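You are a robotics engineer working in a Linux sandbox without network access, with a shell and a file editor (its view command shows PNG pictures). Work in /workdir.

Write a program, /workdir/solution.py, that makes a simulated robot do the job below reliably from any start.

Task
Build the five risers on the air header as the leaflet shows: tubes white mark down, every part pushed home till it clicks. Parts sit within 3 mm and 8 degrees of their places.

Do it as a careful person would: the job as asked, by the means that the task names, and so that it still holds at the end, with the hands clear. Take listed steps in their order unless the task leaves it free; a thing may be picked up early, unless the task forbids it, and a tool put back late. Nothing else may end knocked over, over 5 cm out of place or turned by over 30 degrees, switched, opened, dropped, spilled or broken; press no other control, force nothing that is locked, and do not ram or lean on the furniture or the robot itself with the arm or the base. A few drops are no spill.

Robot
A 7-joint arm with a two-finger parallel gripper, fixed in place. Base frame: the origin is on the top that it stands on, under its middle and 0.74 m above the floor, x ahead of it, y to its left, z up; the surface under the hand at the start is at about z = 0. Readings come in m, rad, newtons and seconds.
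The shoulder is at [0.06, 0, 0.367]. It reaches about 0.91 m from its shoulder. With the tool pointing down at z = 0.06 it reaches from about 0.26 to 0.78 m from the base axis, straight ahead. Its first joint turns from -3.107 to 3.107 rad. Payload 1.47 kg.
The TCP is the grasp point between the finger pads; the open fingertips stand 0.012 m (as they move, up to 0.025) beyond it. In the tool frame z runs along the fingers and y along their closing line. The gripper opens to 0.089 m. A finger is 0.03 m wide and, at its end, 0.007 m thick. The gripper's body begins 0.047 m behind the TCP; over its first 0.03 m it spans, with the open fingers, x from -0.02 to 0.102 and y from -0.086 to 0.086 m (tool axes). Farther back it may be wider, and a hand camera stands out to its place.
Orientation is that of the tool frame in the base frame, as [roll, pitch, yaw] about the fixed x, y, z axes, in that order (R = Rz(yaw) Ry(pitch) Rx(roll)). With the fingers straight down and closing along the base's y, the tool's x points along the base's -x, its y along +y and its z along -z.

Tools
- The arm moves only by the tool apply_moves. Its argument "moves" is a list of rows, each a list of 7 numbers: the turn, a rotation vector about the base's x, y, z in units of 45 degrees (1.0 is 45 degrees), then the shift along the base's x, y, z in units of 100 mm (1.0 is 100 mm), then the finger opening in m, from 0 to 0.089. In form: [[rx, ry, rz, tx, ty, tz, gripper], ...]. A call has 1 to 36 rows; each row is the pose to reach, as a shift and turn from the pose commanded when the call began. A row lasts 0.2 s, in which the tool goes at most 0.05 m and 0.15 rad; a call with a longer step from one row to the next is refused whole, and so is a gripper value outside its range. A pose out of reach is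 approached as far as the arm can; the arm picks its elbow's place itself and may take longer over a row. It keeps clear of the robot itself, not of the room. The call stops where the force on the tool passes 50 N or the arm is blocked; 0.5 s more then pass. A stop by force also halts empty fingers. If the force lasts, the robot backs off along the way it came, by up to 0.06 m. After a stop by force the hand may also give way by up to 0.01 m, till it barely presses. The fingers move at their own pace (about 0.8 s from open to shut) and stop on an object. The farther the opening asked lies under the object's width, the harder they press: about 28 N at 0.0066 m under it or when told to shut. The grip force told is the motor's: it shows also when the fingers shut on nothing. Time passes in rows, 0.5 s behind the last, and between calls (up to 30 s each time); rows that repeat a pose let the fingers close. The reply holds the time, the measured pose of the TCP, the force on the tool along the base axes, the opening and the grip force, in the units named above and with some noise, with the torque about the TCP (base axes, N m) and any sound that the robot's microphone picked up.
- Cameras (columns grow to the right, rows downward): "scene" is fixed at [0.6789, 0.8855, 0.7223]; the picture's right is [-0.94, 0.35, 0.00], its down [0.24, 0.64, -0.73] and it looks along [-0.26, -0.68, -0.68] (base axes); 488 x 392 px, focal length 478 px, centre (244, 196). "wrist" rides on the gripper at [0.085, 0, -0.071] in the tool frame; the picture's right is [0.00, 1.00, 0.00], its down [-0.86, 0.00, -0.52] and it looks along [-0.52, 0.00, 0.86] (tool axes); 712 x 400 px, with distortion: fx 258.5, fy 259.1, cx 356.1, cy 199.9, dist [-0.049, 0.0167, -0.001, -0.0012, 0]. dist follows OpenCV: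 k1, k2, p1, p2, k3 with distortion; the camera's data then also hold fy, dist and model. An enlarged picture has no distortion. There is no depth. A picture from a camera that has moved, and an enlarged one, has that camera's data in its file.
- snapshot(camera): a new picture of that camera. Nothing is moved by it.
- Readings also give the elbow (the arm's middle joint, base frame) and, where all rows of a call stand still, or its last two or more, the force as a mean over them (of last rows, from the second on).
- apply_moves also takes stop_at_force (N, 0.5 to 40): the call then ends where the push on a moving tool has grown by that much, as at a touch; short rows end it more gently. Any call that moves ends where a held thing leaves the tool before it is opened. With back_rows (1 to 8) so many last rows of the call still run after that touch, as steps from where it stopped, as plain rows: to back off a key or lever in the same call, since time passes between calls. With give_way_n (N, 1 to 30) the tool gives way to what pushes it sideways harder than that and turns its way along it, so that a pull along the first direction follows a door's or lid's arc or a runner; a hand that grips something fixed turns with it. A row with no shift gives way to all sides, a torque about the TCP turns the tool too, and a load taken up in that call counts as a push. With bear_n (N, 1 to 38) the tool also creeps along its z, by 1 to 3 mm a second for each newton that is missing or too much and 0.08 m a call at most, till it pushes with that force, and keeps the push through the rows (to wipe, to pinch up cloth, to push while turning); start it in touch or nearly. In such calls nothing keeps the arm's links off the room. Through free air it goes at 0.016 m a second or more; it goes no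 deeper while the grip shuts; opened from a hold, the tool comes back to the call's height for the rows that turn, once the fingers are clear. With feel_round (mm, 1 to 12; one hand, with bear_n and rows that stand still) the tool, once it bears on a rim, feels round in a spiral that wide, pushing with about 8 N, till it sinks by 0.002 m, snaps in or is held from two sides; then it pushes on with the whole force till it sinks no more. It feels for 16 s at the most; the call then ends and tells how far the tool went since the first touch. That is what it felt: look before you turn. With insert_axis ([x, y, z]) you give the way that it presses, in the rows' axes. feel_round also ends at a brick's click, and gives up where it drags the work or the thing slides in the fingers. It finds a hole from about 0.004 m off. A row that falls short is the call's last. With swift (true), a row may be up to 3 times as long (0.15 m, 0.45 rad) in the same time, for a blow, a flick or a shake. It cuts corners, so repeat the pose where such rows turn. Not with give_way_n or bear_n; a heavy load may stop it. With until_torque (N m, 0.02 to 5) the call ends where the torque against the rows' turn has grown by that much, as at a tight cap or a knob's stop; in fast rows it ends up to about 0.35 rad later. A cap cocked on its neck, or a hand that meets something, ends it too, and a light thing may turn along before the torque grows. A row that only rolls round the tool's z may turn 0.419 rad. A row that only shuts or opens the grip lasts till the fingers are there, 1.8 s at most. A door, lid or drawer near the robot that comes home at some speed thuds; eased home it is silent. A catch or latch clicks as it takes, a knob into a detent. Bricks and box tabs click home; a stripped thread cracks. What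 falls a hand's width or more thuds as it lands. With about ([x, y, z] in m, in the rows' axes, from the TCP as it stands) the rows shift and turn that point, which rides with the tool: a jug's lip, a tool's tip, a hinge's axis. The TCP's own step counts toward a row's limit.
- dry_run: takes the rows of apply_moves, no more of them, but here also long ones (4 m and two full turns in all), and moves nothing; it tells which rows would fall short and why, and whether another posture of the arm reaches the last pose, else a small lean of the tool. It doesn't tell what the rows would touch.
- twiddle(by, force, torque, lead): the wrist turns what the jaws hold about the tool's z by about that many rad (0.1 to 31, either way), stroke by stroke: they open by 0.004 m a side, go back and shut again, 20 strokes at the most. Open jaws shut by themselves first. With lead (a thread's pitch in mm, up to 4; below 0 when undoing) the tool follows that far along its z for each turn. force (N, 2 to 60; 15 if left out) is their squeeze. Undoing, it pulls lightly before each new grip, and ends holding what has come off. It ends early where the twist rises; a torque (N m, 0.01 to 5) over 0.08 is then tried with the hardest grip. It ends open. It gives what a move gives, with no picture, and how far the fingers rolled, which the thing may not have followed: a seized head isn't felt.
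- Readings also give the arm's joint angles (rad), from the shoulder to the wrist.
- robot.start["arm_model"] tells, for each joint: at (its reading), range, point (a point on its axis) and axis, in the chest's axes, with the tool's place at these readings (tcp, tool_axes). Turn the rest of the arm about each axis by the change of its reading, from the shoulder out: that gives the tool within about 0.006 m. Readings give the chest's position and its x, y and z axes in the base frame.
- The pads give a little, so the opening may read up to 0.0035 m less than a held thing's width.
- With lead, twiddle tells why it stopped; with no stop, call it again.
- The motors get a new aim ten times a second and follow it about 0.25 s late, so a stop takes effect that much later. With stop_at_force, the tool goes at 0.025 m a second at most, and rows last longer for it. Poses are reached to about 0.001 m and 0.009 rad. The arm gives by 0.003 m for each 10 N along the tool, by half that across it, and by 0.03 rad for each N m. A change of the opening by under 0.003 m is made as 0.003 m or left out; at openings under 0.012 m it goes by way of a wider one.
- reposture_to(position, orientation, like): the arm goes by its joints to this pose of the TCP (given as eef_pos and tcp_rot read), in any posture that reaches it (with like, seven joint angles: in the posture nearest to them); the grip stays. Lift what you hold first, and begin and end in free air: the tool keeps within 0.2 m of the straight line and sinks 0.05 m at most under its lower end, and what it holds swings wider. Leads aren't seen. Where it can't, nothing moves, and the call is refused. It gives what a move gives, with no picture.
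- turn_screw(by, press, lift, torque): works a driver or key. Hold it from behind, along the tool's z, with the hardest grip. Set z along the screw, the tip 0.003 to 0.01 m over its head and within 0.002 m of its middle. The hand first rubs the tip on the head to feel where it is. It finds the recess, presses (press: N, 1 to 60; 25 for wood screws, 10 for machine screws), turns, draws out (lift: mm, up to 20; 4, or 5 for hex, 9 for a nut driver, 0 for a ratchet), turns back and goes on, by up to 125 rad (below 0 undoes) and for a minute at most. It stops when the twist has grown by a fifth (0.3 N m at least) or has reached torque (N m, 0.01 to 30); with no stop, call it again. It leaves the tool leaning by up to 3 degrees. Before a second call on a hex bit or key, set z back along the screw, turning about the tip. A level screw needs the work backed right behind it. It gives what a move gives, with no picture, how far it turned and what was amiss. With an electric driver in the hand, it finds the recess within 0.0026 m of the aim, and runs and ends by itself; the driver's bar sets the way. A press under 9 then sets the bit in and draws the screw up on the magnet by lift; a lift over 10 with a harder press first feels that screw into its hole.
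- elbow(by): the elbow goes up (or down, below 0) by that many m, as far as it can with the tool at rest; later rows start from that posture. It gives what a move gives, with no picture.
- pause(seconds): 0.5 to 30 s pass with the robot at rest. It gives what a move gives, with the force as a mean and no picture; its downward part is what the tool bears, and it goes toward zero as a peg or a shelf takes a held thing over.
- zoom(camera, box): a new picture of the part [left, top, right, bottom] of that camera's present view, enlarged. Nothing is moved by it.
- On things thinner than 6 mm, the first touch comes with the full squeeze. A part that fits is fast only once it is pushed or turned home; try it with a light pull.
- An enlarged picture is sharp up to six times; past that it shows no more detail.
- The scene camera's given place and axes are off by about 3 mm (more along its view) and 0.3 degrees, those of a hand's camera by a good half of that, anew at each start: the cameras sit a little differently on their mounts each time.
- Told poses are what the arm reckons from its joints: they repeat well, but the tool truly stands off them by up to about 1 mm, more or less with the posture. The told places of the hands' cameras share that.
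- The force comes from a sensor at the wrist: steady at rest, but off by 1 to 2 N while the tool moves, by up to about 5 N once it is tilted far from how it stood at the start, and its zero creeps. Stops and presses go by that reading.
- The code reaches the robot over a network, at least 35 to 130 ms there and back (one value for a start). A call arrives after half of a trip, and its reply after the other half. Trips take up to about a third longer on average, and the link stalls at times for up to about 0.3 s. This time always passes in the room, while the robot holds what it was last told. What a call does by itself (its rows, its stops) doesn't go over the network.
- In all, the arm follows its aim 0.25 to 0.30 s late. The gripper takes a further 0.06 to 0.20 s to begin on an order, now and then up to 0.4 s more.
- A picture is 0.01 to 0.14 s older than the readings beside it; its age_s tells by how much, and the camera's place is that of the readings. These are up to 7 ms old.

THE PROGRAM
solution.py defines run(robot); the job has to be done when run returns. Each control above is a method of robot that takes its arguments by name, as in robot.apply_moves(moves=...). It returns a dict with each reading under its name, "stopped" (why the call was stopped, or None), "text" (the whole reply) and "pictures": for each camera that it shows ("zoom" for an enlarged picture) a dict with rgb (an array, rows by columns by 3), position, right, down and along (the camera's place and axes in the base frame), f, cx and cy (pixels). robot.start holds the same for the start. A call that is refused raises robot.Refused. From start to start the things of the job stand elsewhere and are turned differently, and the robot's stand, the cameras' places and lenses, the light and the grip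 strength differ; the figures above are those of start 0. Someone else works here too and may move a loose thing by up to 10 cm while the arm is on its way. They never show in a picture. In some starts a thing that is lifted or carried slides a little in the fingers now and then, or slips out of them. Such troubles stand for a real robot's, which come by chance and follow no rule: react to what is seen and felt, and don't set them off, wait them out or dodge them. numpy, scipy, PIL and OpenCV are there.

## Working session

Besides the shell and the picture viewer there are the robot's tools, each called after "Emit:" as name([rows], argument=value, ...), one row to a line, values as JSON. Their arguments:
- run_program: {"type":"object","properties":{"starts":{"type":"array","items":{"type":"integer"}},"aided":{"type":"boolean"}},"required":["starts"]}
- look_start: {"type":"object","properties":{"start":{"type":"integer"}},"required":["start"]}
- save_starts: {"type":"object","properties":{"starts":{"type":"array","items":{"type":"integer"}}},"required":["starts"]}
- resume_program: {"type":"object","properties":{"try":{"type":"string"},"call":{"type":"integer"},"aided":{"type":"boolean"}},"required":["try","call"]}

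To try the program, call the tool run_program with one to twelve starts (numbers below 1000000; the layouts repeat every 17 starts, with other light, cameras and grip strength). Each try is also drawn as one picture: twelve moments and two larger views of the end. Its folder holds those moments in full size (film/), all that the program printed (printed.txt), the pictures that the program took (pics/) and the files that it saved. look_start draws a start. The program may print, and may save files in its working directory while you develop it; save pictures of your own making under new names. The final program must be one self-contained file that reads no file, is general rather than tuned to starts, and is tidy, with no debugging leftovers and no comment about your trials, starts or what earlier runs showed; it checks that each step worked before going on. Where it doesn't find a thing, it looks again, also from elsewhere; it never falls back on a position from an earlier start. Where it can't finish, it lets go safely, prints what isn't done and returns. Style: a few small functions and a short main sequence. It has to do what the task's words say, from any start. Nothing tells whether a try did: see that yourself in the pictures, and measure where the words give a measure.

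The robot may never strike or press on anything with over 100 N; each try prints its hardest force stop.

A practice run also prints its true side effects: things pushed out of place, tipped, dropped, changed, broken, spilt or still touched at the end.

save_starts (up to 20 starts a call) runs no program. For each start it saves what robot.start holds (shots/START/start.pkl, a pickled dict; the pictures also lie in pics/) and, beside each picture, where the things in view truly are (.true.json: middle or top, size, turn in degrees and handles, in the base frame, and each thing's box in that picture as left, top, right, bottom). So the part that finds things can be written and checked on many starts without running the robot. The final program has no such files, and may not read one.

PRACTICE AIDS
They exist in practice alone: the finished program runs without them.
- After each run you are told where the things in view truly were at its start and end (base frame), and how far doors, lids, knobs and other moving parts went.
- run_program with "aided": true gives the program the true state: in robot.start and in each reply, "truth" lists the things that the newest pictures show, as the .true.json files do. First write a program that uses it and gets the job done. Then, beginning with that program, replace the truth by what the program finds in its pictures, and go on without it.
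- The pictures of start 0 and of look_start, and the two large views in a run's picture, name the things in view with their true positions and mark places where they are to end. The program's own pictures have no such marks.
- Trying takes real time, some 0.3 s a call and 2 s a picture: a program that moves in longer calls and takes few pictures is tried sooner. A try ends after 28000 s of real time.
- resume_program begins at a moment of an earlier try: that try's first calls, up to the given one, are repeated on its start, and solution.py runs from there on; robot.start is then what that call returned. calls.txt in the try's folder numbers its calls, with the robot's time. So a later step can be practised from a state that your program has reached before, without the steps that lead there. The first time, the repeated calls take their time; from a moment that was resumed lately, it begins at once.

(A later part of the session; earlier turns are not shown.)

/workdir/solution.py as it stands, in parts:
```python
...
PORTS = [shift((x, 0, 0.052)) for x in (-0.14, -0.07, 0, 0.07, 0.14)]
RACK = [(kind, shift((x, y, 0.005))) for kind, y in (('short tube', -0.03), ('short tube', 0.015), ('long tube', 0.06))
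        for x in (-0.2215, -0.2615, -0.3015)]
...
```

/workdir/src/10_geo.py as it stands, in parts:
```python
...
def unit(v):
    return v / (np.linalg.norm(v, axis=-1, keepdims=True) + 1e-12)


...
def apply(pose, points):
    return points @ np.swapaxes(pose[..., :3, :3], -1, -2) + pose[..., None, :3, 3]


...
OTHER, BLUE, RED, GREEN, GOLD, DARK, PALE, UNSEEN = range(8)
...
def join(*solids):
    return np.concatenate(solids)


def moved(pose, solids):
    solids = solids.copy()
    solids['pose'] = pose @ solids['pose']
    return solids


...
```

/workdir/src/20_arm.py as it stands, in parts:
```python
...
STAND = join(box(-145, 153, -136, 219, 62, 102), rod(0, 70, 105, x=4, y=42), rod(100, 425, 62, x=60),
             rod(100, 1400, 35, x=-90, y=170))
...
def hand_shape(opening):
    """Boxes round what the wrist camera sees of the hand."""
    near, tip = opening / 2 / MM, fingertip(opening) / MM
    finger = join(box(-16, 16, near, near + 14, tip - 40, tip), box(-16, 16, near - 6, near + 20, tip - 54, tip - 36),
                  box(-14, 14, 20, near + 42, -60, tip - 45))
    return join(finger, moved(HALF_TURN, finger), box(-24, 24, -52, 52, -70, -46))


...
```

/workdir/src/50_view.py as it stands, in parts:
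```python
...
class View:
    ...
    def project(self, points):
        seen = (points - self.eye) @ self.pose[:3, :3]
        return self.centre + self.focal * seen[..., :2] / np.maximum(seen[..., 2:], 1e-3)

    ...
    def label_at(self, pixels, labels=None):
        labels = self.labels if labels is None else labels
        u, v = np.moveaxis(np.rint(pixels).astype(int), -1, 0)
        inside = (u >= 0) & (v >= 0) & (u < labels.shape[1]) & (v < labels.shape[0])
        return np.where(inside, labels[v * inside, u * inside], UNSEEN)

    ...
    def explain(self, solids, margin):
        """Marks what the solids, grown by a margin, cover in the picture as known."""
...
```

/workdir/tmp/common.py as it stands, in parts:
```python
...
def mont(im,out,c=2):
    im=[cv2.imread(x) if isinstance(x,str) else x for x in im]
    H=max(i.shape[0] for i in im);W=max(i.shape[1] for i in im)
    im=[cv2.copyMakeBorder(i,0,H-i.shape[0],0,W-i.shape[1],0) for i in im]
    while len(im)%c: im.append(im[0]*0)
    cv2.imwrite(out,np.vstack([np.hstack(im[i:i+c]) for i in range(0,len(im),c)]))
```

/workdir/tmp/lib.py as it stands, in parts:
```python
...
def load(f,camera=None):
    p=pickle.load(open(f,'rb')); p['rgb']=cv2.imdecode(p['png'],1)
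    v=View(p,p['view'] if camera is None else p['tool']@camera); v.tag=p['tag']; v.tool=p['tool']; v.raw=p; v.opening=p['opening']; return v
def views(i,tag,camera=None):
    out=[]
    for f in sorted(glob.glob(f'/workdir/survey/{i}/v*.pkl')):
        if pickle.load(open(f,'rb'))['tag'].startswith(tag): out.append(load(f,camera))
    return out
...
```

```bash
cd /workdir && cat src/58_find.py dev/hook.py dev/survey.py tmp/lib.py tmp/t4.py tmp/t6.py
```

```text
# ---------------------------------------------------------------- finding loose parts

TELLING = np.array([0, 2.5, 2.5, 2.5, 1.3, 1, 1, 1, 1])
GAINS = TELLING[:, None] * (2 * MATCHES - 1) * (np.arange(8) != UNSEEN)


def evidence(views, kind, poses, rods=None, fineness=1.0):
    """For each pose, the weighted area (mm2) in which the views agree with the part, and the most that could."""
    rods = kind.rods if rods is None else rods
    radius = np.linalg.norm(hull_points(rods)[..., :2], axis=-1).max()
    lengthwise, crosswise = (np.linspace(-1, 1, 2 * int(n * fineness) + 1)[1::2] for n in (24, radius / 0.0016))
    agreed, possible = np.zeros((2, len(poses)))
    for view in views:
        eyes = apply(inv(poses), view.eye[None])
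        sight = unit(kind.middle[:3, 3] - eyes)
        side = unit(np.cross(sight, Z) + 1e-6 * X)
        extent = kind.length / 2 * np.hypot(sight[..., :1], sight[..., 1:2]) + radius * np.abs(sight[..., 2:])
        aims = (kind.middle[:3, 3] + np.repeat(lengthwise, len(crosswise))[:, None] * extent * np.cross(side, sight)
                + np.tile(crosswise, len(lengthwise))[:, None] * radius * side)
        colours = cast(rods, (eyes + 0 * aims).reshape(-1, 3), unit(aims - eyes).reshape(-1, 3))[1].reshape(len(poses), -1)
        labels = view.label_at(view.project(apply(poses, aims)), view.unexplained)
        area = 4e6 * radius * extent.ravel()
        agreed += area * GAINS[colours, labels].mean(1)
        possible += area * (TELLING[colours] * (labels != UNSEEN)).mean(1)
    return agreed, possible


def polish(views, kind, pose, rounds):
    """Slides and turns a guess on its level at random, and keeps what agrees best with the views."""
    for spread in 0.6 ** np.arange(rounds):
        steps = spread * RANDOM.normal(size=(30, 3)) * (0.003, 0.003, 0.12 if kind.length > 0.03 else 0.3)
        steps[0] = 0
        middle = shift((pose @ kind.middle)[:3, 3])
        tried = middle @ on_table(steps) @ inv(middle) @ pose
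        pose = tried[evidence(views, kind, tried, kind.body, 0.8)[0].argmax()]
    return pose


def with_handle(views, kind, pose):
    """The pose rolled about the part's axis to where its handle is seen."""
    if kind.handle is None:
        return pose
    rolled = pose @ turn(Z, circle(36))
    return rolled[evidence(views, kind, rolled, fineness=1.5)[0].argmax()]


def by_mark(views, kind, pose):
    """The pose, or the same end for end, whichever has the white mark where it belongs."""
    if kind.mark is None:
        return pose
    outward = np.c_[np.cos(circle(90)), np.sin(circle(90)), np.zeros(90)]
    band = outward * kind.body['half'][:, 0].max() + (kind.mark + MM * np.array([-0.5, 0, 0.5]))[:, None, None] * Z
    options, whiteness = (pose, pose @ kind.end_for_end), [0, 0]
    for view, (i, option) in itertools.product(views, enumerate(options)):
        points = apply(option, band)
        facing = (unit(view.eye - points) * (outward @ option[:3, :3].T)).sum(-1)
        red = cv2.remap(view.smooth[..., 0], view.project(points).astype(np.float32), None, cv2.INTER_LINEAR)
        whiteness[i] += (red * (facing > 0.45)).sum() * view.focal / np.linalg.norm(view.eye - pose[:3, 3])
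    return options[int(np.argmax(whiteness))]


def blobs(view, colour, level):
    """Pixels in the middle of unexplained patches of a colour; long patches give several."""
    count, regions, stats, middles = cv2.connectedComponentsWithStats((view.unexplained == colour).astype(np.uint8))
    for i in 1 + np.flatnonzero(stats[1:, 4] > 12):
        per_mm = MM * view.focal / ((view.on_level(middles[i], level) - view.eye) @ view.pose[:3, 2])
        area, size = stats[i, 4] / per_mm ** 2, stats[i, 2:4].max() / per_mm
        if {PALE: 400, GOLD: 40}.get(colour, 8) < area < 2500:
            yield middles[i]
            if colour != PALE and size > 26:
                pixels = np.argwhere(regions == i)[:, ::-1] - middles[i]
                longest = np.linalg.svd(pixels, full_matrices=False)[2][0]
                spread = (pixels @ longest).std() * longest
                yield from (middles[i] + spread, middles[i] - spread)


def levels(view, pixel, bench):
    """The heights of the surfaces on which a thing seen at a pixel may rest."""
    spot = apply(inv(bench), view.on_level(pixel[None], bench[2, 3] + 0.02)) * (1, 1, 0)
    if distances(WORKTOP, spot)[0, 0] > 0:
        return []
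    inside = (BOARDS['half'] - np.abs(spot - BOARDS['pose'][:, :3, 3]))[:, :2].min(1)
    return bench[2, 3] + np.r_[[0] * bool(inside.max() < 0.03), 2 * BOARDS['half'][inside > -0.03, 2]]


def guesses(view, kinds, pixel, colour, level):
    """The few resting parts that best explain a patch of a colour at a pixel."""
    options = []
    for kind, height in [(kind, height) for kind in kinds for c, height in kind.beacons if c == colour]:
        for poses in kind.resting(circle(20)):
            beacons = (poses @ shift(height * MM * Z))[:, :3, 3]
            poses = shift(view.on_level(pixel, level + beacons[:, 2:]) - beacons) @ poses
            agreed = evidence([view], kind, poses, kind.body, 0.7)[0]
            options.append((agreed.max(), Part(kind, poses[agreed.argmax()])))
    return [part for agreed, part in sorted(options, key=lambda option: -option[0])[:3] if agreed > -100]


def candidates(views, kinds, bench):
    """Rough poses of parts that would explain the coloured patches in the views."""
    parts = []
    for view, colour in itertools.product(views, sorted({colour for kind in kinds for colour, _ in kind.beacons})):
        for guess in [guess for pixel in blobs(view, colour, bench[2, 3] + 0.015) for level in levels(view, pixel, bench)
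                      for guess in guesses(view, kinds, pixel, colour, level)]:
            near = [other for other in views if other.shows(guess.middle)]
            if not any(guess.kind is part.kind and np.linalg.norm(guess.middle - part.middle) < 0.004
                       and guess.pose[:3, 2] @ part.pose[:3, 2] > 0.95 for part in parts):
                guess.pose = polish(near, guess.kind, guess.pose, 1)
                if agreement(near, guess)[1] > -0.1:
                    guess.pose = with_handle(near, guess.kind, polish(near, guess.kind, guess.pose, 3))
                    parts.append(guess)
    return parts


def agreement(views, part):
    """How much speaks for a part being where it is thought to be: an area per view, and a share up to 1."""
    views = [view for view in views if view.shows(part.middle)]
    agreed, possible = evidence(views, part.kind, part.pose[None], fineness=1.5)
    return agreed[0], agreed[0] / (possible[0] + 60)


def detect(views, wanted, bench):
    """Finds as many of the wanted kinds as the views show, the clearest first."""
    wanted, found = list(wanted), []
    parts = candidates(views, list(dict.fromkeys(wanted)), bench)
    while parts:
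        rated = [(agreement(views, part), part) for part in parts if part.kind in wanted]
        parts = [part for (area, share), part in sorted(rated, key=lambda r: -r[0][0] * r[0][1]) if share > 0.2 and area > 150]
        if parts:
            part = parts.pop(0)
            kind, near = part.kind, [view for view in views if view.shows(part.middle)]
            part.pose = by_mark(near, kind, fit(near, kind, with_handle(near, kind, fit(near, kind, part.pose))))
            if agreement(near, part)[1] > 0.35:
                if kind.handle is not None and part.pose[2, 0] < 0:
                    part.pose = part.pose @ kind.end_for_end
                found.append(part)
                wanted.remove(kind)
                for view in near:
                    view.explain(part.rods, 0.0012)
    return found



# ---- dev hooks
import signal, time, pickle, traceback
signal.alarm(5000)
np.set_printoptions(precision=3, suppress=True, linewidth=200)
T0 = time.time()
def log(*a): print('%5.0f' % (time.time() - T0), *a, file=open('log.txt', 'a'))
_init = View.__init__
def init(self, picture, pose): _init(self, picture, pose); self.raw = picture
View.__init__ = init
_picture = Arm.picture
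SHOTS = [0]; TAG = ['']
def picture(self, camera, middle, zoom):
    v = _picture(self, camera, middle, zoom)
    p = dict(v.raw); p['png'] = cv2.imencode('.png', p.pop('rgb'))[1]
    v.number = SHOTS[0]
    pickle.dump(dict(p, tool=self.pose, q=self.q, view=v.pose, tag=TAG[0], opening=self.reply['opening'], truth=self.reply.get('truth')), open('v%03d.pkl' % SHOTS[0], 'wb')); SHOTS[0] += 1
    return v
Arm.picture = picture
_trace = Arm.trace
def trace(self, corners, pose):
    ok = _trace(self, corners, pose)
    if not ok: log('TRACE FAILED at', self.q, 'corners', np.array(corners), self.reply['stopped'])
    return ok
Arm.trace = trace
def run(robot):
    arm = Arm(robot); p = robot.start['pictures']['scene']; v = View(p, camera_pose(p))
    bench, s = find_bench(v); leaflet, s2 = find_leaflet(v, bench)
    pickle.dump(dict(bench=bench, leaflet=leaflet, camera=arm.camera), open('first.pkl', 'wb'))
    solids = join(STAND, moved(bench, join(HEADER, BOARDS, TABLE, ROOM, box(-330, 480, -250, 280, 0, 85))), moved(leaflet, LEAFLET))
    seen = []
    for k, (x, y) in enumerate([(0, -0.05), (0, 0.12), (0.33, 0.14), (0.33, -0.12), (0.16, 0)]):
        TAG[0] = 'survey%d' % k; t = time.time()
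        try:
            arm.overlook(solids, apply(bench, np.array([(x, y, 0.)]))[0], 0.33, 0.0)
        except Setback as e: log('setback', e); continue
        log(TAG[0], arm.q, (arm.pose @ arm.camera)[2, 2].round(2), time.time() - t)
        if k == 0: TAG[0] = 'wide'; arm.picture('wrist', np.array([.5, .5]), 1); TAG[0] = 'survey0'
        arm.panorama()
    solids = join(STAND, moved(bench, join(HEADER, BOARDS, TABLE, ROOM, box(-330, 480, -250, 280, 0, 45))), moved(leaflet, LEAFLET))
    for k in range(4):
        TAG[0] = 'cal%d' % k; t = time.time()
        try: arm.overlook(solids, (bench @ PORTS[2])[:3, 3], 0.22, 0.4, seen)
        except Setback as e: log('setback', e); continue
        seen.append(arm.pose); log(TAG[0], arm.q, time.time() - t)
        for port in PORTS[::2]: arm.close_up((bench @ port)[:3, 3], 0.07)
import sys,time,glob; sys.path.insert(0,'/workdir/tmp')
from common import *
import common
tbench=common.bench
for _f in sorted(glob.glob('/workdir/src/*.py')): exec(compile(open(_f).read(),_f,'exec'))
def true_bench(i): c,R=tbench(i); return frame(c,R)
def draw(view,solids,img=None,col=(0,255,0),k=1):
    img=np.ascontiguousarray(view.smooth[:,:,::-1].astype(np.uint8)) if img is None else img
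    for P in hull_points(solids):
        if ((P-view.eye)@view.pose[:3,2]).min()<.01: continue
        u=(view.project(P)+.5)*k-.5
        if np.abs(u).max()<1e4: cv2.polylines(img,[cv2.convexHull((u*16).astype(np.int32))],True,col,1,cv2.LINE_AA,4)
    return img
PAL=A([(90,130,160),(255,80,0),(0,0,255),(0,200,0),(0,230,255),(0,0,0),(255,255,255),(160,160,160),(200,0,200)],np.uint8)
def load(f,camera=None):
    p=pickle.load(open(f,'rb')); p['rgb']=cv2.imdecode(p['png'],1)
    v=View(p,p['view'] if camera is None else p['tool']@camera); v.tag=p['tag']; v.tool=p['tool']; v.raw=p; v.opening=p['opening']; return v
def views(i,tag,camera=None):
    out=[]
    for f in sorted(glob.glob(f'/workdir/survey/{i}/v*.pkl')):
        if pickle.load(open(f,'rb'))['tag'].startswith(tag): out.append(load(f,camera))
    return out
def first(i): return pickle.load(open(f'/workdir/survey/{i}/first.pkl','rb'))
def bgr(v): return np.ascontiguousarray(v.smooth[:,:,::-1].astype(np.uint8))

def show(view,rods,half=None,k=None,span=1,size=300,centre=None):
    c=rods['pose'][:,:3,3].mean(0) if centre is None else centre; z=(c-view.eye)@view.pose[:3,2]; half=half or .04
    u=view.project(c); k=size/2/(half*view.focal/z)
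    M=A([[k,0,size/2-k*u[0]],[0,k,size/2-k*u[1]]]); im=cv2.warpAffine(bgr(view),M,(size,size),flags=cv2.INTER_CUBIC)
    P,W,o,w=edges(view,rods,span*MM)
    for p,ww in zip(view.project(P)@M[:,:2].T+M[:,2],w/max(w.max() if len(w) else 1,1e-9)): cv2.circle(im,tuple((p*16).astype(int)),14,(0,255,0) if ww>.2 else (255,0,255),-1,cv2.LINE_AA,4)
    return im
from lib import *
out={}; ims=[]
for i in range(17):
    F=first(i); w=views(i,'wide')[0]; B,s=find_bench(w); d0=between(true_bench(i),B)
    V=views(i,'cal'); t=time.time()
    B2,C,n=calibrate([(v.tool,v) for v in V],B,F['camera']); d=between(true_bench(i),B2)
    res=[];
    for v in V:
        P,W,o,wt=edges(v,moved(B2,PORT_COLLARS),MM); res.append(np.sqrt((wt*o*o).sum()/(wt.sum()+1e-9))*1000)
    nom=frame([.085,0,-.071],A([[0,1,0],[-0.8557,0,-0.5175],[-0.5175,0,0.8557]]).T)
    print(i,'%.2f'%s,(d0[:2]*1000).round(1),'cal',(d[:3]*1000).round(1),np.degrees(d[5]).round(2),'cam',(between(nom,C)*1000).round(1),'told',(between(nom,F['camera'])*1000).round(1),'n%d rms%.2f'%(n,np.mean(res)),'%.1fs'%(time.time()-t))
    out[i]=(B2,C)
    if i in(0,12): ims+=[show(v,moved(B2,PORT_COLLARS),.018,centre=(B2@PORTS[k%3*2])[:3,3],size=240) for k,v in enumerate(V)]
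pickle.dump(out,open('tmp/cal.pkl','wb')); mont(ims,'tmp/a.png',6)
from lib import *
cal=pickle.load(open('tmp/cal.pkl','rb'))
NAMES={'green-banded check valve':'green valve','push-in gauge':'gauge','red-handled valve':'red valve','push-in coupler':'coupler','yellow dust plug':'dust plug','black end cap':'end cap'}
def job(i):
    B,C=cal[i]; F=first(i); L=B@inv(F['bench'])@F['leaflet']; V=views(i,'survey',C); t=time.time()
    tubes=[Part(KINDS[k],B@p) for k,p in RACK]
    for v in V:
        v.explain(join(moved(B,join(HEADER,ROOM[1:3])),STAND,moved(v.tool,hand_shape(v.opening)),*[p.rods for p in tubes]),.002); v.explain(moved(L,LEAFLET[:1]),.004)
    wanted=[KINDS[n] for r in RISERS for n in r if 'tube' not in n]
    P=detect(V,wanted,B); out='%d: %d found %.0fs |'%(i,len(P),time.time()-t)
    out+=str([k.name for k in set(wanted) if sum(p.kind is k for p in P)<wanted.count(k)])
    T=[t for t in things(i) if t['name'] in NAMES]; ims=[]
    for v in V: v.unexplained=v.labels.copy(); v.explain(join(STAND,moved(v.tool,hand_shape(v.opening)),moved(B,HEADER)),.002)
    for p in sorted(P,key=lambda p:p.kind.name):
        c=[t for t in T if NAMES[t['name']]==p.kind.name]; e=min([np.linalg.norm(A(t['centre'])-p.middle) for t in c]) if c else 0
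        tilt=np.degrees(np.arccos(p.pose[2,2]))
        tt=min(c,key=lambda t:np.linalg.norm(A(t['centre'])-p.middle))['tilt'] if c else 90; sh=agreement(V,p)[1]
        if sh<.45 or e>(.009 if 'red' in p.kind.name else .0028) or min(abs(tilt-tt),abs(180-tilt-tt)+99*('valve' not in p.kind.name))>4: out+=' %s %.2f e%.0f t%.0f/%d z%.0f;'%(p.kind.name[:5],sh,e*1000,tilt,tt,p.middle[2]*1000)
        v=max([v for v in V if v.shows(p.middle)],key=lambda v:agreement([v],p)[0]); im=show(v,p.rods,.04,size=160)
        cv2.putText(im,'%d %s'%(i,p.kind.name),(2,12),0,.4,(255,255,255)); ims.append(im)
    while len(ims)<11: ims.append(ims[0]*0)
    return out,ims,[(p.kind.name,p.pose) for p in P]
if __name__=='__main__':
    from multiprocessing import Pool
    S=[int(a) for a in sys.argv[1:]] or range(17)
    with Pool(2) as pool: R=pool.map(job,S,1)
    for r in R: print(r[0])
    mont([im for r in R[:9] for im in r[1]],'tmp/a.png',11)
    if len(R)>9: mont([im for r in R[9:] for im in r[1]],'tmp/b.png',11); pickle.dump([r[2] for r in R],open('tmp/parts.pkl','wb'))
```

View /workdir/start0/pics/000_scene.png

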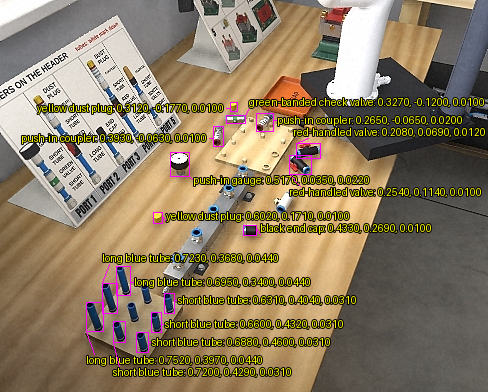

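```bash
cd /workdir && cat tmp/common.py; ls; ls runs | tail -40; ls dev tmp; python -c "
import json,glob
print(glob.glob('shots/0/pics/*'))
d=json.load(open(glob.glob('shots/0/pics/*scene*.true.json')[0]))
for t in (d if isinstance(d,list) else d['things']): print(t)
"
```

```text
import pickle,numpy as np,cv2,json
np.set_printoptions(precision=3,suppress=True,linewidth=200)
A=np.array
def start(i): return pickle.load(open(f'/workdir/shots/{i}/start.pkl','rb'))
def things(i): return json.load(open(f'/workdir/shots/{i}/pics/000_scene.true.json'))['things']
def bench(i):
    L=[t for t in things(i) if t['name'].startswith('long')]
    y=np.radians(L[0]['yaw']); c=np.mean([t['centre'] for t in L],0); c[2]=0
    R=A([[np.cos(y),-np.sin(y),0],[np.sin(y),np.cos(y),0],[0,0,1]])
    return c+R@[.2615,-.0603,0],R
def ray(p,u,v):
    d=p['along']+(u-p['cx'])/p['f']*p['right']+(v-p['cy'])/p['f']*p['down']; return p['position'],d/np.linalg.norm(d)
def tri(obs,frame=True):
    M=np.zeros((3,3));b=np.zeros(3);L=[]
    for i,u,v in obs:
        o,d=ray(start(i)['pictures']['scene'],u%488,v%392)
        if frame: c,R=bench(i); o=R.T@(o-c); d=R.T@d
        P=np.eye(3)-np.outer(d,d); M+=P; b+=P@o; L.append((P,o))
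    x=np.linalg.solve(M,b); return x,A([np.linalg.norm(P@(x-o)) for P,o in L])
def onz(i,u,v,z,frame=True):
    o,d=ray(start(i)['pictures']['scene'],u%488,v%392); x=o+d*(z-o[2])/d[2]
    if frame: c,R=bench(i); x=R.T@(x-c)
    return x
def mont(im,out,c=2):
    im=[cv2.imread(x) if isinstance(x,str) else x for x in im]
    H=max(i.shape[0] for i in im);W=max(i.shape[1] for i in im)
    im=[cv2.copyMakeBorder(i,0,H-i.shape[0],0,W-i.shape[1],0) for i in im]
    while len(im)%c: im.append(im[0]*0)
    cv2.imwrite(out,np.vstack([np.hstack(im[i:i+c]) for i in range(0,len(im),c)]))
dev
pics
runs
shots
solution.py
src
start0
survey
tmp
008_start0
009_start0
010_start0
011_start0
012_start0
013_start0
014_start0
015_start0
016_start0
017_start0
018_start0
019_start0
020_start0
021_start0
022_start0
023_start0
024_start0
025_start0
026_start0
027_start0
028_start9
029_start0
029_start4
030_start0
030_start4
031_start1
031_start2
031_start3
031_start5
031_start6
031_start7
031_start8
031_start9
032_start10
032_start11
032_start12
032_start13
032_start14
032_start15
032_start16
dev:
base0.py
hook.py
kin0.py
kin1.py
r.py
survey.py

tmp:
a.png
b.png
cal.pkl
common.py
g.py
h.py
k.py
lib.py
m.py
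o.py
parts.pkl
run.py
sc0.png
sc1.png
t.py
t1.py
t2.py
t3.py
t4.py
t5.py
t6.py
t7.py
wr0.png
wr1.png
wr2.png
['shots/0/pics/000_wrist.true.json', 'shots/0/pics/000_scene.png', 'shots/0/pics/000_wrist.json', 'shots/0/pics/000_scene.json', 'shots/0/pics/000_scene.true.json', 'shots/0/pics/000_wrist.png']
{'name': 'short blue tube', 'centre': [0.688, 0.46, 0.031], 'size': [0.013, 0.013, 0.052], 'yaw': -135.0, 'tilt': 0, 'foot_top_z': [0.005, 0.057], 'box': [136, 332, 148, 352]}
{'name': 'green-banded check valve', 'centre': [0.327, -0.12, 0.01], 'size': [0.021, 0.02, 0.05], 'yaw': -107.0, 'tilt': 90, 'foot_top_z': [0.0, 0.02], 'box': [226, 115, 245, 123]}
{'name': 'short blue tube', 'centre': [0.66, 0.432, 0.031], 'size': [0.013, 0.013, 0.052], 'yaw': -135.0, 'tilt': 0, 'foot_top_z': [0.005, 0.057], 'box': [151, 312, 161, 332]}
{'name': 'push-in gauge', 'centre': [0.517, 0.035, 0.022], 'size': [0.042, 0.042, 0.044], 'yaw': 122.0, 'tilt': 0, 'foot_top_z': [0.0, 0.044], 'box': [170, 152, 189, 176]}
{'name': 'long blue tube', 'centre': [0.752, 0.397, 0.044], 'size': [0.013, 0.013, 0.078], 'yaw': -135.0, 'tilt': 0, 'foot_top_z': [0.005, 0.083], 'box': [86, 302, 103, 331]}
{'name': 'red-handled valve', 'centre': [0.208, 0.069, 0.012], 'size': [0.021, 0.033, 0.056], 'yaw': 88.0, 'tilt': 90, 'foot_top_z': [-0.003, 0.027], 'box': [296, 143, 320, 158]}
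{'name': 'short blue tube', 'centre': [0.631, 0.404, 0.031], 'size': [0.013, 0.013, 0.052], 'yaw': -135.0, 'tilt': 0, 'foot_top_z': [0.005, 0.057], 'box': [164, 293, 174, 313]}
{'name': 'push-in coupler', 'centre': [0.393, -0.063, 0.01], 'size': [0.021, 0.02, 0.06], 'yaw': 157.0, 'tilt': 90, 'foot_top_z': [0.0, 0.02], 'box': [213, 126, 223, 146]}
{'name': 'yellow dust plug', 'centre': [0.602, 0.171, 0.01], 'size': [0.018, 0.018, 0.019], 'yaw': 108.0, 'tilt': 0, 'foot_top_z': [0.0, 0.019], 'box': [153, 212, 162, 223]}
{'name': 'long blue tube', 'centre': [0.723, 0.368, 0.044], 'size': [0.013, 0.013, 0.078], 'yaw': -135.0, 'tilt': 0, 'foot_top_z': [0.005, 0.083], 'box': [102, 283, 117, 313]}
{'name': 'black end cap', 'centre': [0.433, 0.269, 0.01], 'size': [0.021, 0.02, 0.026], 'yaw': -111.0, 'tilt': 90, 'foot_top_z': [0.0, 0.02], 'box': [243, 225, 256, 235]}
{'name': 'long blue tube', 'centre': [0.695, 0.34, 0.044], 'size': [0.013, 0.013, 0.078], 'yaw': -135.0, 'tilt': 0, 'foot_top_z': [0.005, 0.083], 'box': [116, 266, 130, 295]}
{'name': 'red-handled valve', 'centre': [0.254, 0.114, 0.01], 'size': [0.021, 0.033, 0.056], 'yaw': 11.0, 'tilt': 90, 'foot_top_z': [-0.003, 0.022], 'box': [289, 155, 311, 174]}
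{'name': 'short blue tube', 'centre': [0.72, 0.429, 0.031], 'size': [0.013, 0.013, 0.052], 'yaw': -135.0, 'tilt': 0, 'foot_top_z': [0.005, 0.057], 'box': [113, 321, 125, 342]}
{'name': 'push-in coupler', 'centre': [0.265, -0.065, 0.02], 'size': [0.021, 0.02, 0.06], 'yaw': 131.0, 'tilt': 90, 'foot_top_z': [0.01, 0.03], 'box': [256, 113, 273, 131]}
{'name': 'yellow dust plug', 'centre': [0.312, -0.177, 0.01], 'size': [0.018, 0.018, 0.019], 'yaw': 116.0, 'tilt': 0, 'foot_top_z': [0.0, 0.019], 'box': [230, 102, 237, 111]}
```

View /workdir/tmp/a.png

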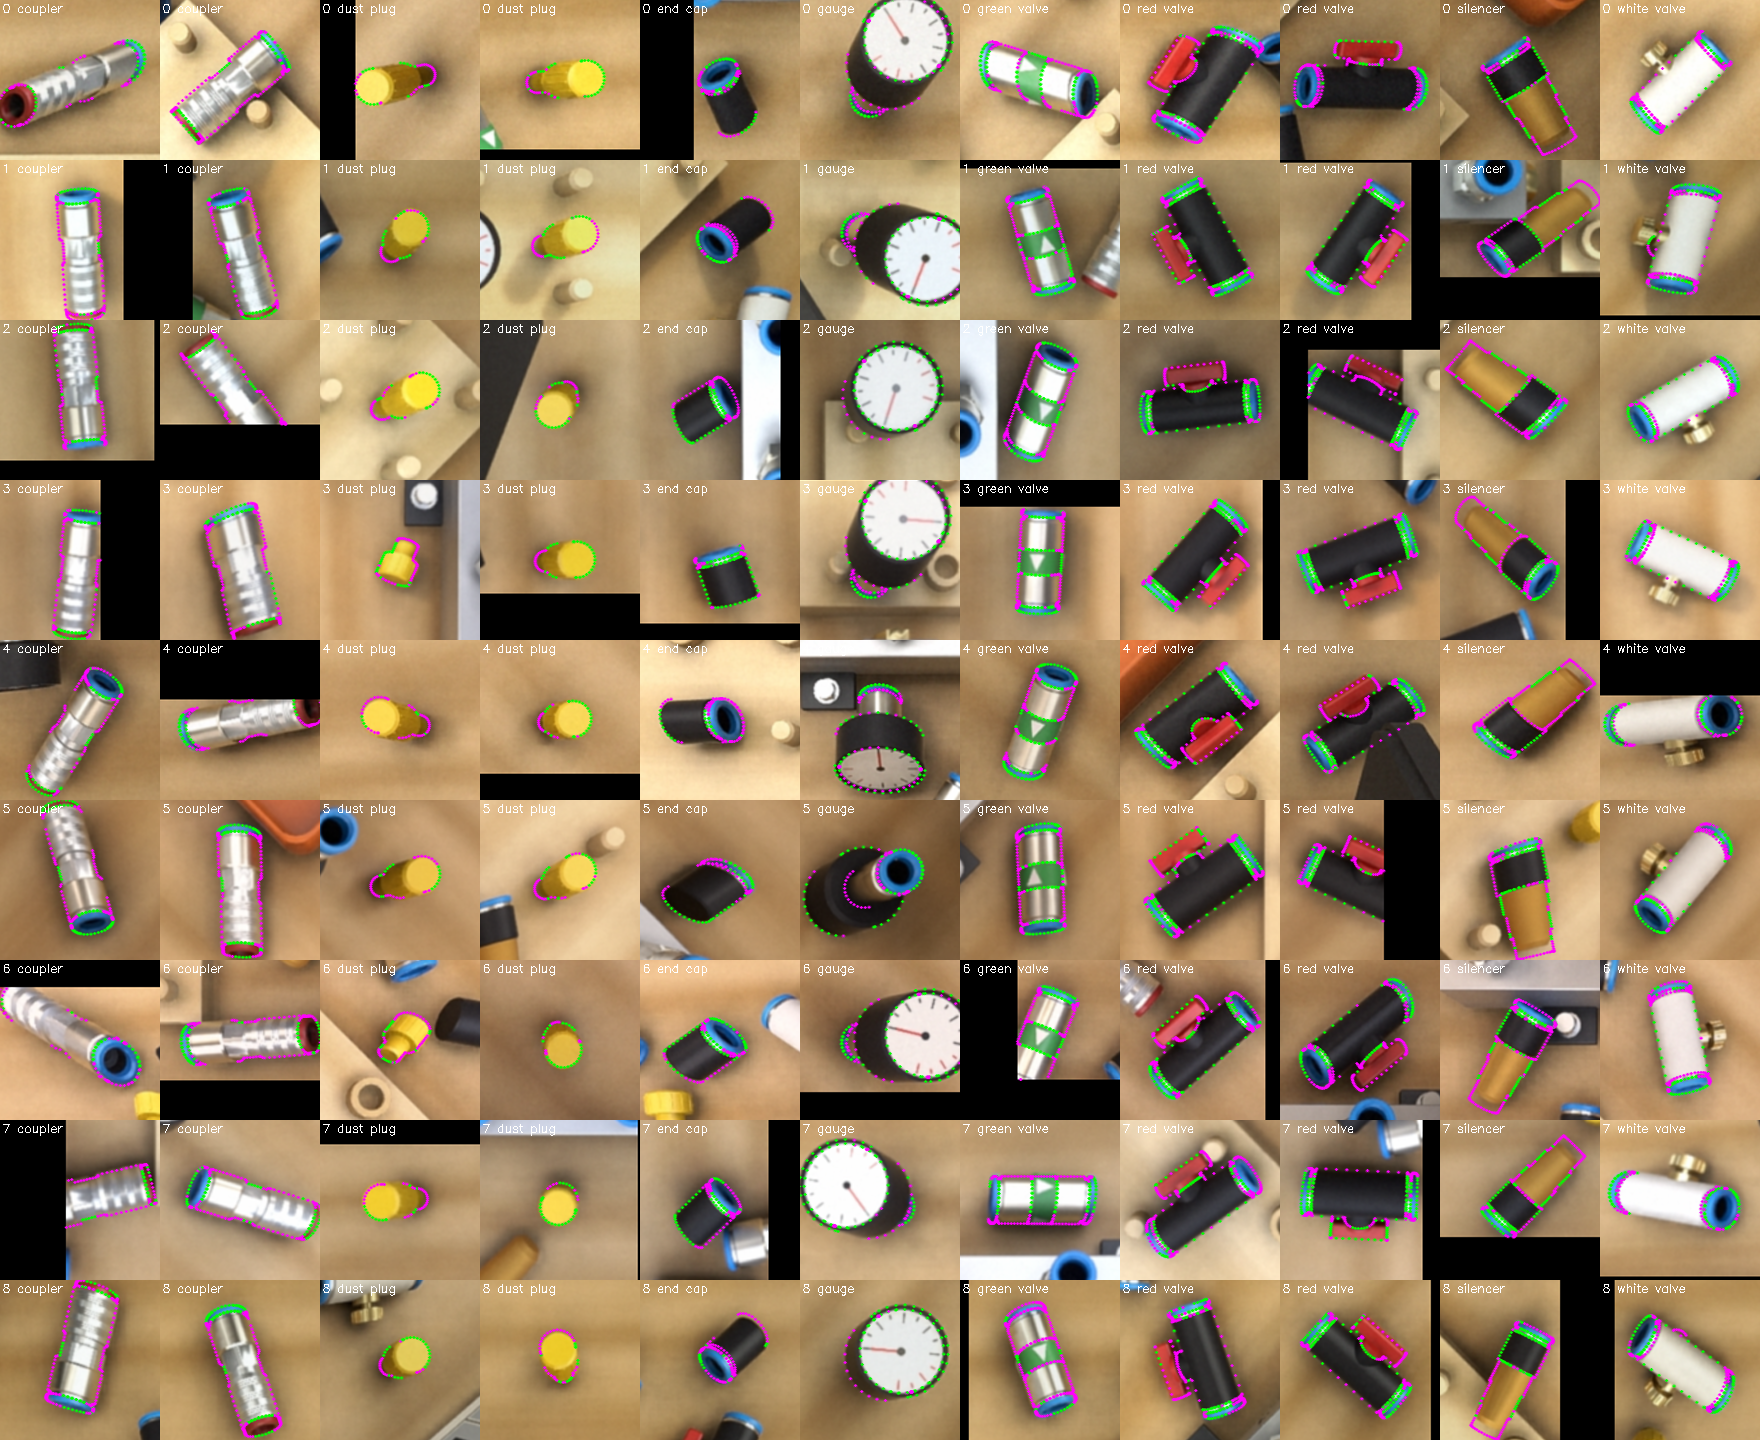

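```bash
cd /workdir && ls pics | head -50; ls survey/0; cat dev/base0.py dev/r.py; cat tmp/run.py
```

```text
calls.txt
film
film.png
first.pkl
log.txt
pics
printed.txt
solution.py
v000.pkl
v001.pkl
v002.pkl
v003.pkl
v004.pkl
v005.pkl
v006.pkl
v007.pkl
v008.pkl
v009.pkl
v010.pkl
v011.pkl
v012.pkl
v013.pkl
v014.pkl
v015.pkl
v016.pkl
v017.pkl
v018.pkl
v019.pkl
v020.pkl
v021.pkl
v022.pkl
v023.pkl
v024.pkl
v025.pkl
v026.pkl
v027.pkl
v028.pkl
v029.pkl
v030.pkl
v031.pkl
v032.pkl
import time, pickle
import signal; signal.alarm(600)
import numpy as np, cv2
from scipy.spatial.transform import Rotation as Rot
np.set_printoptions(precision=4,suppress=True,linewidth=200)
A=np.array
def unit(v): v=A(v,float); return v/np.linalg.norm(v)
CAM_P=A([0.085,0,-0.071]); CAM_R=A([[0,1,0],[-0.8557,0,-0.5175],[-0.5175,0,0.8557]]).T
def log(*a): print(*a,file=open('log.txt','a'))
class Arm:
    def __init__(s,robot):
        s.r=robot; s.take(robot.start); s.cp,s.cR=s.p.copy(),s.R.copy(); s.g=min(0.089,robot.start['opening']); s.log=[]
    def take(s,r):
        s.last=r; s.p=A(r['eef_pos']); s.R=Rot.from_euler('xyz',r['tcp_rot']).as_matrix(); s.q=A(r['joint angles']); return r
    def rows(s,p,R,g,step=0.045,turn=0.14,n=None):
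        d=p-s.cp; w=Rot.from_matrix(R@s.cR.T).as_rotvec()
        n=n or int(max(1,np.ceil(np.linalg.norm(d)/step),np.ceil(np.linalg.norm(w)/turn)))
        return [[*(w*k/n/(np.pi/4)),*(d*k/n*10),g] for k in range(1,n+1)]
    def move(s,p,R=None,g=None,step=0.045,hold=0,n=None,say=False,**kw):
        R=s.cR if R is None else R; s.g=s.g if g is None else g; p=A(p,float)
        rows=s.rows(p,R,s.g,step,n=n); rows+=[rows[-1]]*hold
        t=time.time()
        r=s.take(s.r.apply_moves(moves=[[float(x) for x in w] for w in rows],**kw))
        if r['stopped'] or kw or 'short' in r['text']: s.cp,s.cR=s.p.copy(),s.R.copy()
        else: s.cp,s.cR=p,R
        extra=[l for l in r['text'].split('\n') if l.split(':')[0] not in ('time','eef_pos','tcp_rot','contact_force','torque','opening','grip_force','joint angles','elbow','chest position','chest axes',"joints allow a turn about the tool's z of")]
        if say or kw or r['stopped'] or any('mean' not in l and 'stops so' not in l and 'snap' not in l for l in extra): log('t=%.1f p'%r['time'],(s.p*1000).round(1),'err',((s.p-p)*1000).round(1),np.degrees(Rot.from_matrix(s.R@R.T).as_rotvec()).round(1),'F',r['contact_force'],'T',r['torque'],'open',r['opening'],r['grip_force'],[l for l in extra if 'mean force' not in l and 'stops so' not in l])
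        if 0: print('move n=%d real %.1f t=%.1f err'%(len(rows),time.time()-t,r['time']),(s.p-p)*1000,np.degrees(Rot.from_matrix(s.R@R.T).as_rotvec()).round(2),'F',r['contact_force'],'open',r['opening'],r['grip_force'],r['stopped'])
        if 0: print(r['text'], r.keys(), list(r.get('pictures',{})))
        return r
    def cam_pose(s,target,d,dist,xhint):
        d=unit(d); dn=unit(-A(xhint,float)+np.dot(xhint,d)*d); rt=np.cross(dn,d)
        R=np.c_[rt,dn,d]@CAM_R.T
        return A(target)-d*dist-R@CAM_P,R
    def zoom(s,name,k,cam='wrist',at=None):
        W,H=(712,400) if cam=='wrist' else (488,392)
        u,v=at if at is not None else (W/2,H/2)
        t=time.time()
        r=s.r.zoom(camera=cam,box=[u-W/2/k,v-H/2/k,u+W/2/k,v+H/2/k]); p=r['pictures']['zoom']
        cv2.imwrite(name+'.png',p['rgb'][:,:,::-1]); pickle.dump(dict(p,tcp=s.p,R=s.R,truth=r.get('truth')),open(name+'.pkl','wb'))
        if 0: print('zoom',name,'real %.1f'%(time.time()-t),p['f'])
        return p
def run(robot):
    a=Arm(robot);K=None; rad=np.radians
    for box in ([300,100,360,300],[300,100,420,220],[300,200,340,240],[-50,-20,100,100]):
        try:
            p=robot.zoom(camera='wrist',box=box)['pictures']['zoom']; log(box,p['rgb'].shape,p['f'],p['cx'],p['cy'],p['along'])
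        except robot.Refused as e: log(box,e)
    out=[]
    def go(q):
        q=A(q,float); q0=a.q.copy(); n=int(np.ceil(np.abs(q-q0).max()/.5))
        for k in range(1,n+1):
            try: repo(a,q0+(q-q0)*k/n)
            except robot.Refused as e: log('refused',(q0+(q-q0)*k/n).round(2),e)
    for q in ([0.4,1.3,0,.7,0,-.3,0],[.1,1.55,1.57,1.2,0,.6,0],[1.,1.55,-1.57,1.6,0,.6,0],[.9,1.55,-1.57,1.6,1.57,-.3,0],[.9,1.55,-1.57,1.6,-1.57,.3,0],[0,1.55,1.57,1.6,2.9,-.6,0],[.5,.6,0,2.2,0,-.8,0]):
        go([0.5,0,0,1.5,0,.3,0]); go(q); out.append((a.q.copy(),robot.snapshot(camera='scene')['pictures']['scene']))
    pickle.dump(out,open('arm.pkl','wb'))
    # wrist self-collision map
    base=A([0.5,-.2,0,1.2,0,0,0]); go(base); res=[]
    for q7 in np.linspace(-2.8,2.8,9):
        for sg,rng in ((1,np.arange(1.3,3.1,.1)),(-1,-np.arange(.5,1.7,.1))):
            q=base.copy(); q[6]=q7; q[5]=rng[0]; go(q)
            for v in rng:
                q[5]=v; p,R=fk(q)[:2]
                try:
                    r=a.take(robot.reposture_to(position=p.tolist(),orientation=Rot.from_matrix(R).as_euler('xyz').tolist(),like=q.tolist()))
                    if np.abs(a.q-q).max()>.1: log('q7 %.2f q6 %.2f off'%(q7,v),a.q.round(2)); break
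                except robot.Refused as e: log('q7 %.2f q6 %.2f'%(q7,v),e); break
def run(robot):
    a=Arm(robot);K=None; rad=np.radians; a.g=0
    log('green'); lying(a,K,'green',[.327,-.12,.01],rad(163),rad(20),.025,port(1)+up*.034,rad(-5),depth=.008,skip=True)
    truth(a,'green')
    log('white flipped'); lying(a,K,'white',[.338,.216,.01],rad(44),rad(10),.023,port(5)+up*.034,rad(-25),g=.05,dy=-1)
    truth(a,'white')
    log('cap'); lying(a,K,'cap',A([.433,.269,.01])+.002*A([-.93,.36,0]),rad(159),rad(40),.015,port(3)+up*.060,rad(-25))
    truth(a,'cap')
```

```bash
cd /workdir && export OMP_NUM_THREADS=1 OPENBLAS_NUM_THREADS=1 && cat > tmp/t8.py <<'E'
from lib import *
cal=pickle.load(open('tmp/cal.pkl','rb')); ims=[]
for i in range(17):
    B,C=cal[i]
    r=lambda p: np.linalg.norm((B@p)[:2,3]-[.06,0])
    print(i,'ports r %.2f %.2f'%(r(PORTS[0]),r(PORTS[4])),'rack %.2f-%.2f'%(min(r(p) for _,p in RACK),max(r(p) for _,p in RACK)),'head %.0f'%np.degrees(np.arctan2(B[1,0],B[0,0])),'front·radial %.2f'%(-B[:2,1]@unit(B[:2,3]-[.06,0])))
    if i in (1,2,3,8,9,12):
        V=views(i,'survey',C)
        gx,gy=np.meshgrid(np.arange(.19,.41,.0004),np.arange(.11,-.06,-.0004)); P=apply(B,np.stack([gx,gy,0*gx+.02],-1).reshape(-1,3))
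        acc=np.zeros(gx.shape+(3,)); n=np.zeros(gx.shape)
        for v in V:
            v.explain(join(STAND,moved(v.tool,hand_shape(v.opening))),.004)
            u=v.project(P).reshape(gx.shape+(2,)).astype(np.float32); ok=v.label_at(u,v.unexplained)!=UNSEEN
            acc+=cv2.remap(v.smooth,u,None,cv2.INTER_LINEAR)*ok[...,None]; n+=ok
        im=np.ascontiguousarray(np.clip(((acc/np.maximum(n,1)[...,None])[:,:,::-1]-100)*1.7+60,0,255).astype(np.uint8))
        for x in range(200,410,20): cv2.putText(im,str(x),(int((x-190)/.4)-12,12),0,.35,(0,0,255)); cv2.line(im,(int((x-190)/.4),14),(int((x-190)/.4),22),(0,0,255))
        for y in range(-40,110,20): cv2.putText(im,str(y),(0,int((110-y)/.4)),0,.35,(0,0,255)); cv2.line(im,(0,int((110-y)/.4)),(22,int((110-y)/.4)),(0,0,255))
        ims.append(im)
mont(ims,'tmp/a.png',3)
E
python tmp/t8.py
```

```text
0 ports r 0.62 0.36 rack 0.70-0.80 head -135 front·radial -0.30
1 ports r 0.62 0.36 rack 0.69-0.79 head -180 front·radial -0.39
2 ports r 0.53 0.27 rack 0.60-0.70 head -135 front·radial -0.38
3 ports r 0.35 0.60 rack 0.21-0.33 head -0 front·radial -0.41
4 ports r 0.35 0.58 rack 0.22-0.33 head 0 front·radial 0.57
5 ports r 0.53 0.27 rack 0.60-0.70 head -135 front·radial -0.37
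6 ports r 0.37 0.62 rack 0.20-0.32 head -45 front·radial 0.41
7 ports r 0.36 0.61 rack 0.20-0.32 head -0 front·radial 0.44
8 ports r 0.62 0.36 rack 0.69-0.79 head 180 front·radial -0.39
9 ports r 0.63 0.36 rack 0.70-0.80 head -135 front·radial -0.30
10 ports r 0.34 0.61 rack 0.19-0.31 head -45 front·radial -0.31
11 ports r 0.32 0.56 rack 0.17-0.29 head -0 front·radial 0.48
12 ports r 0.63 0.36 rack 0.70-0.80 head -135 front·radial -0.30
13 ports r 0.63 0.36 rack 0.70-0.80 head -135 front·radial -0.31
14 ports r 0.62 0.36 rack 0.69-0.79 head -180 front·radial -0.39
15 ports r 0.36 0.61 rack 0.20-0.32 head -0 front·radial 0.44
16 ports r 0.63 0.36 rack 0.70-0.80 head -135 front·radial -0.30
```

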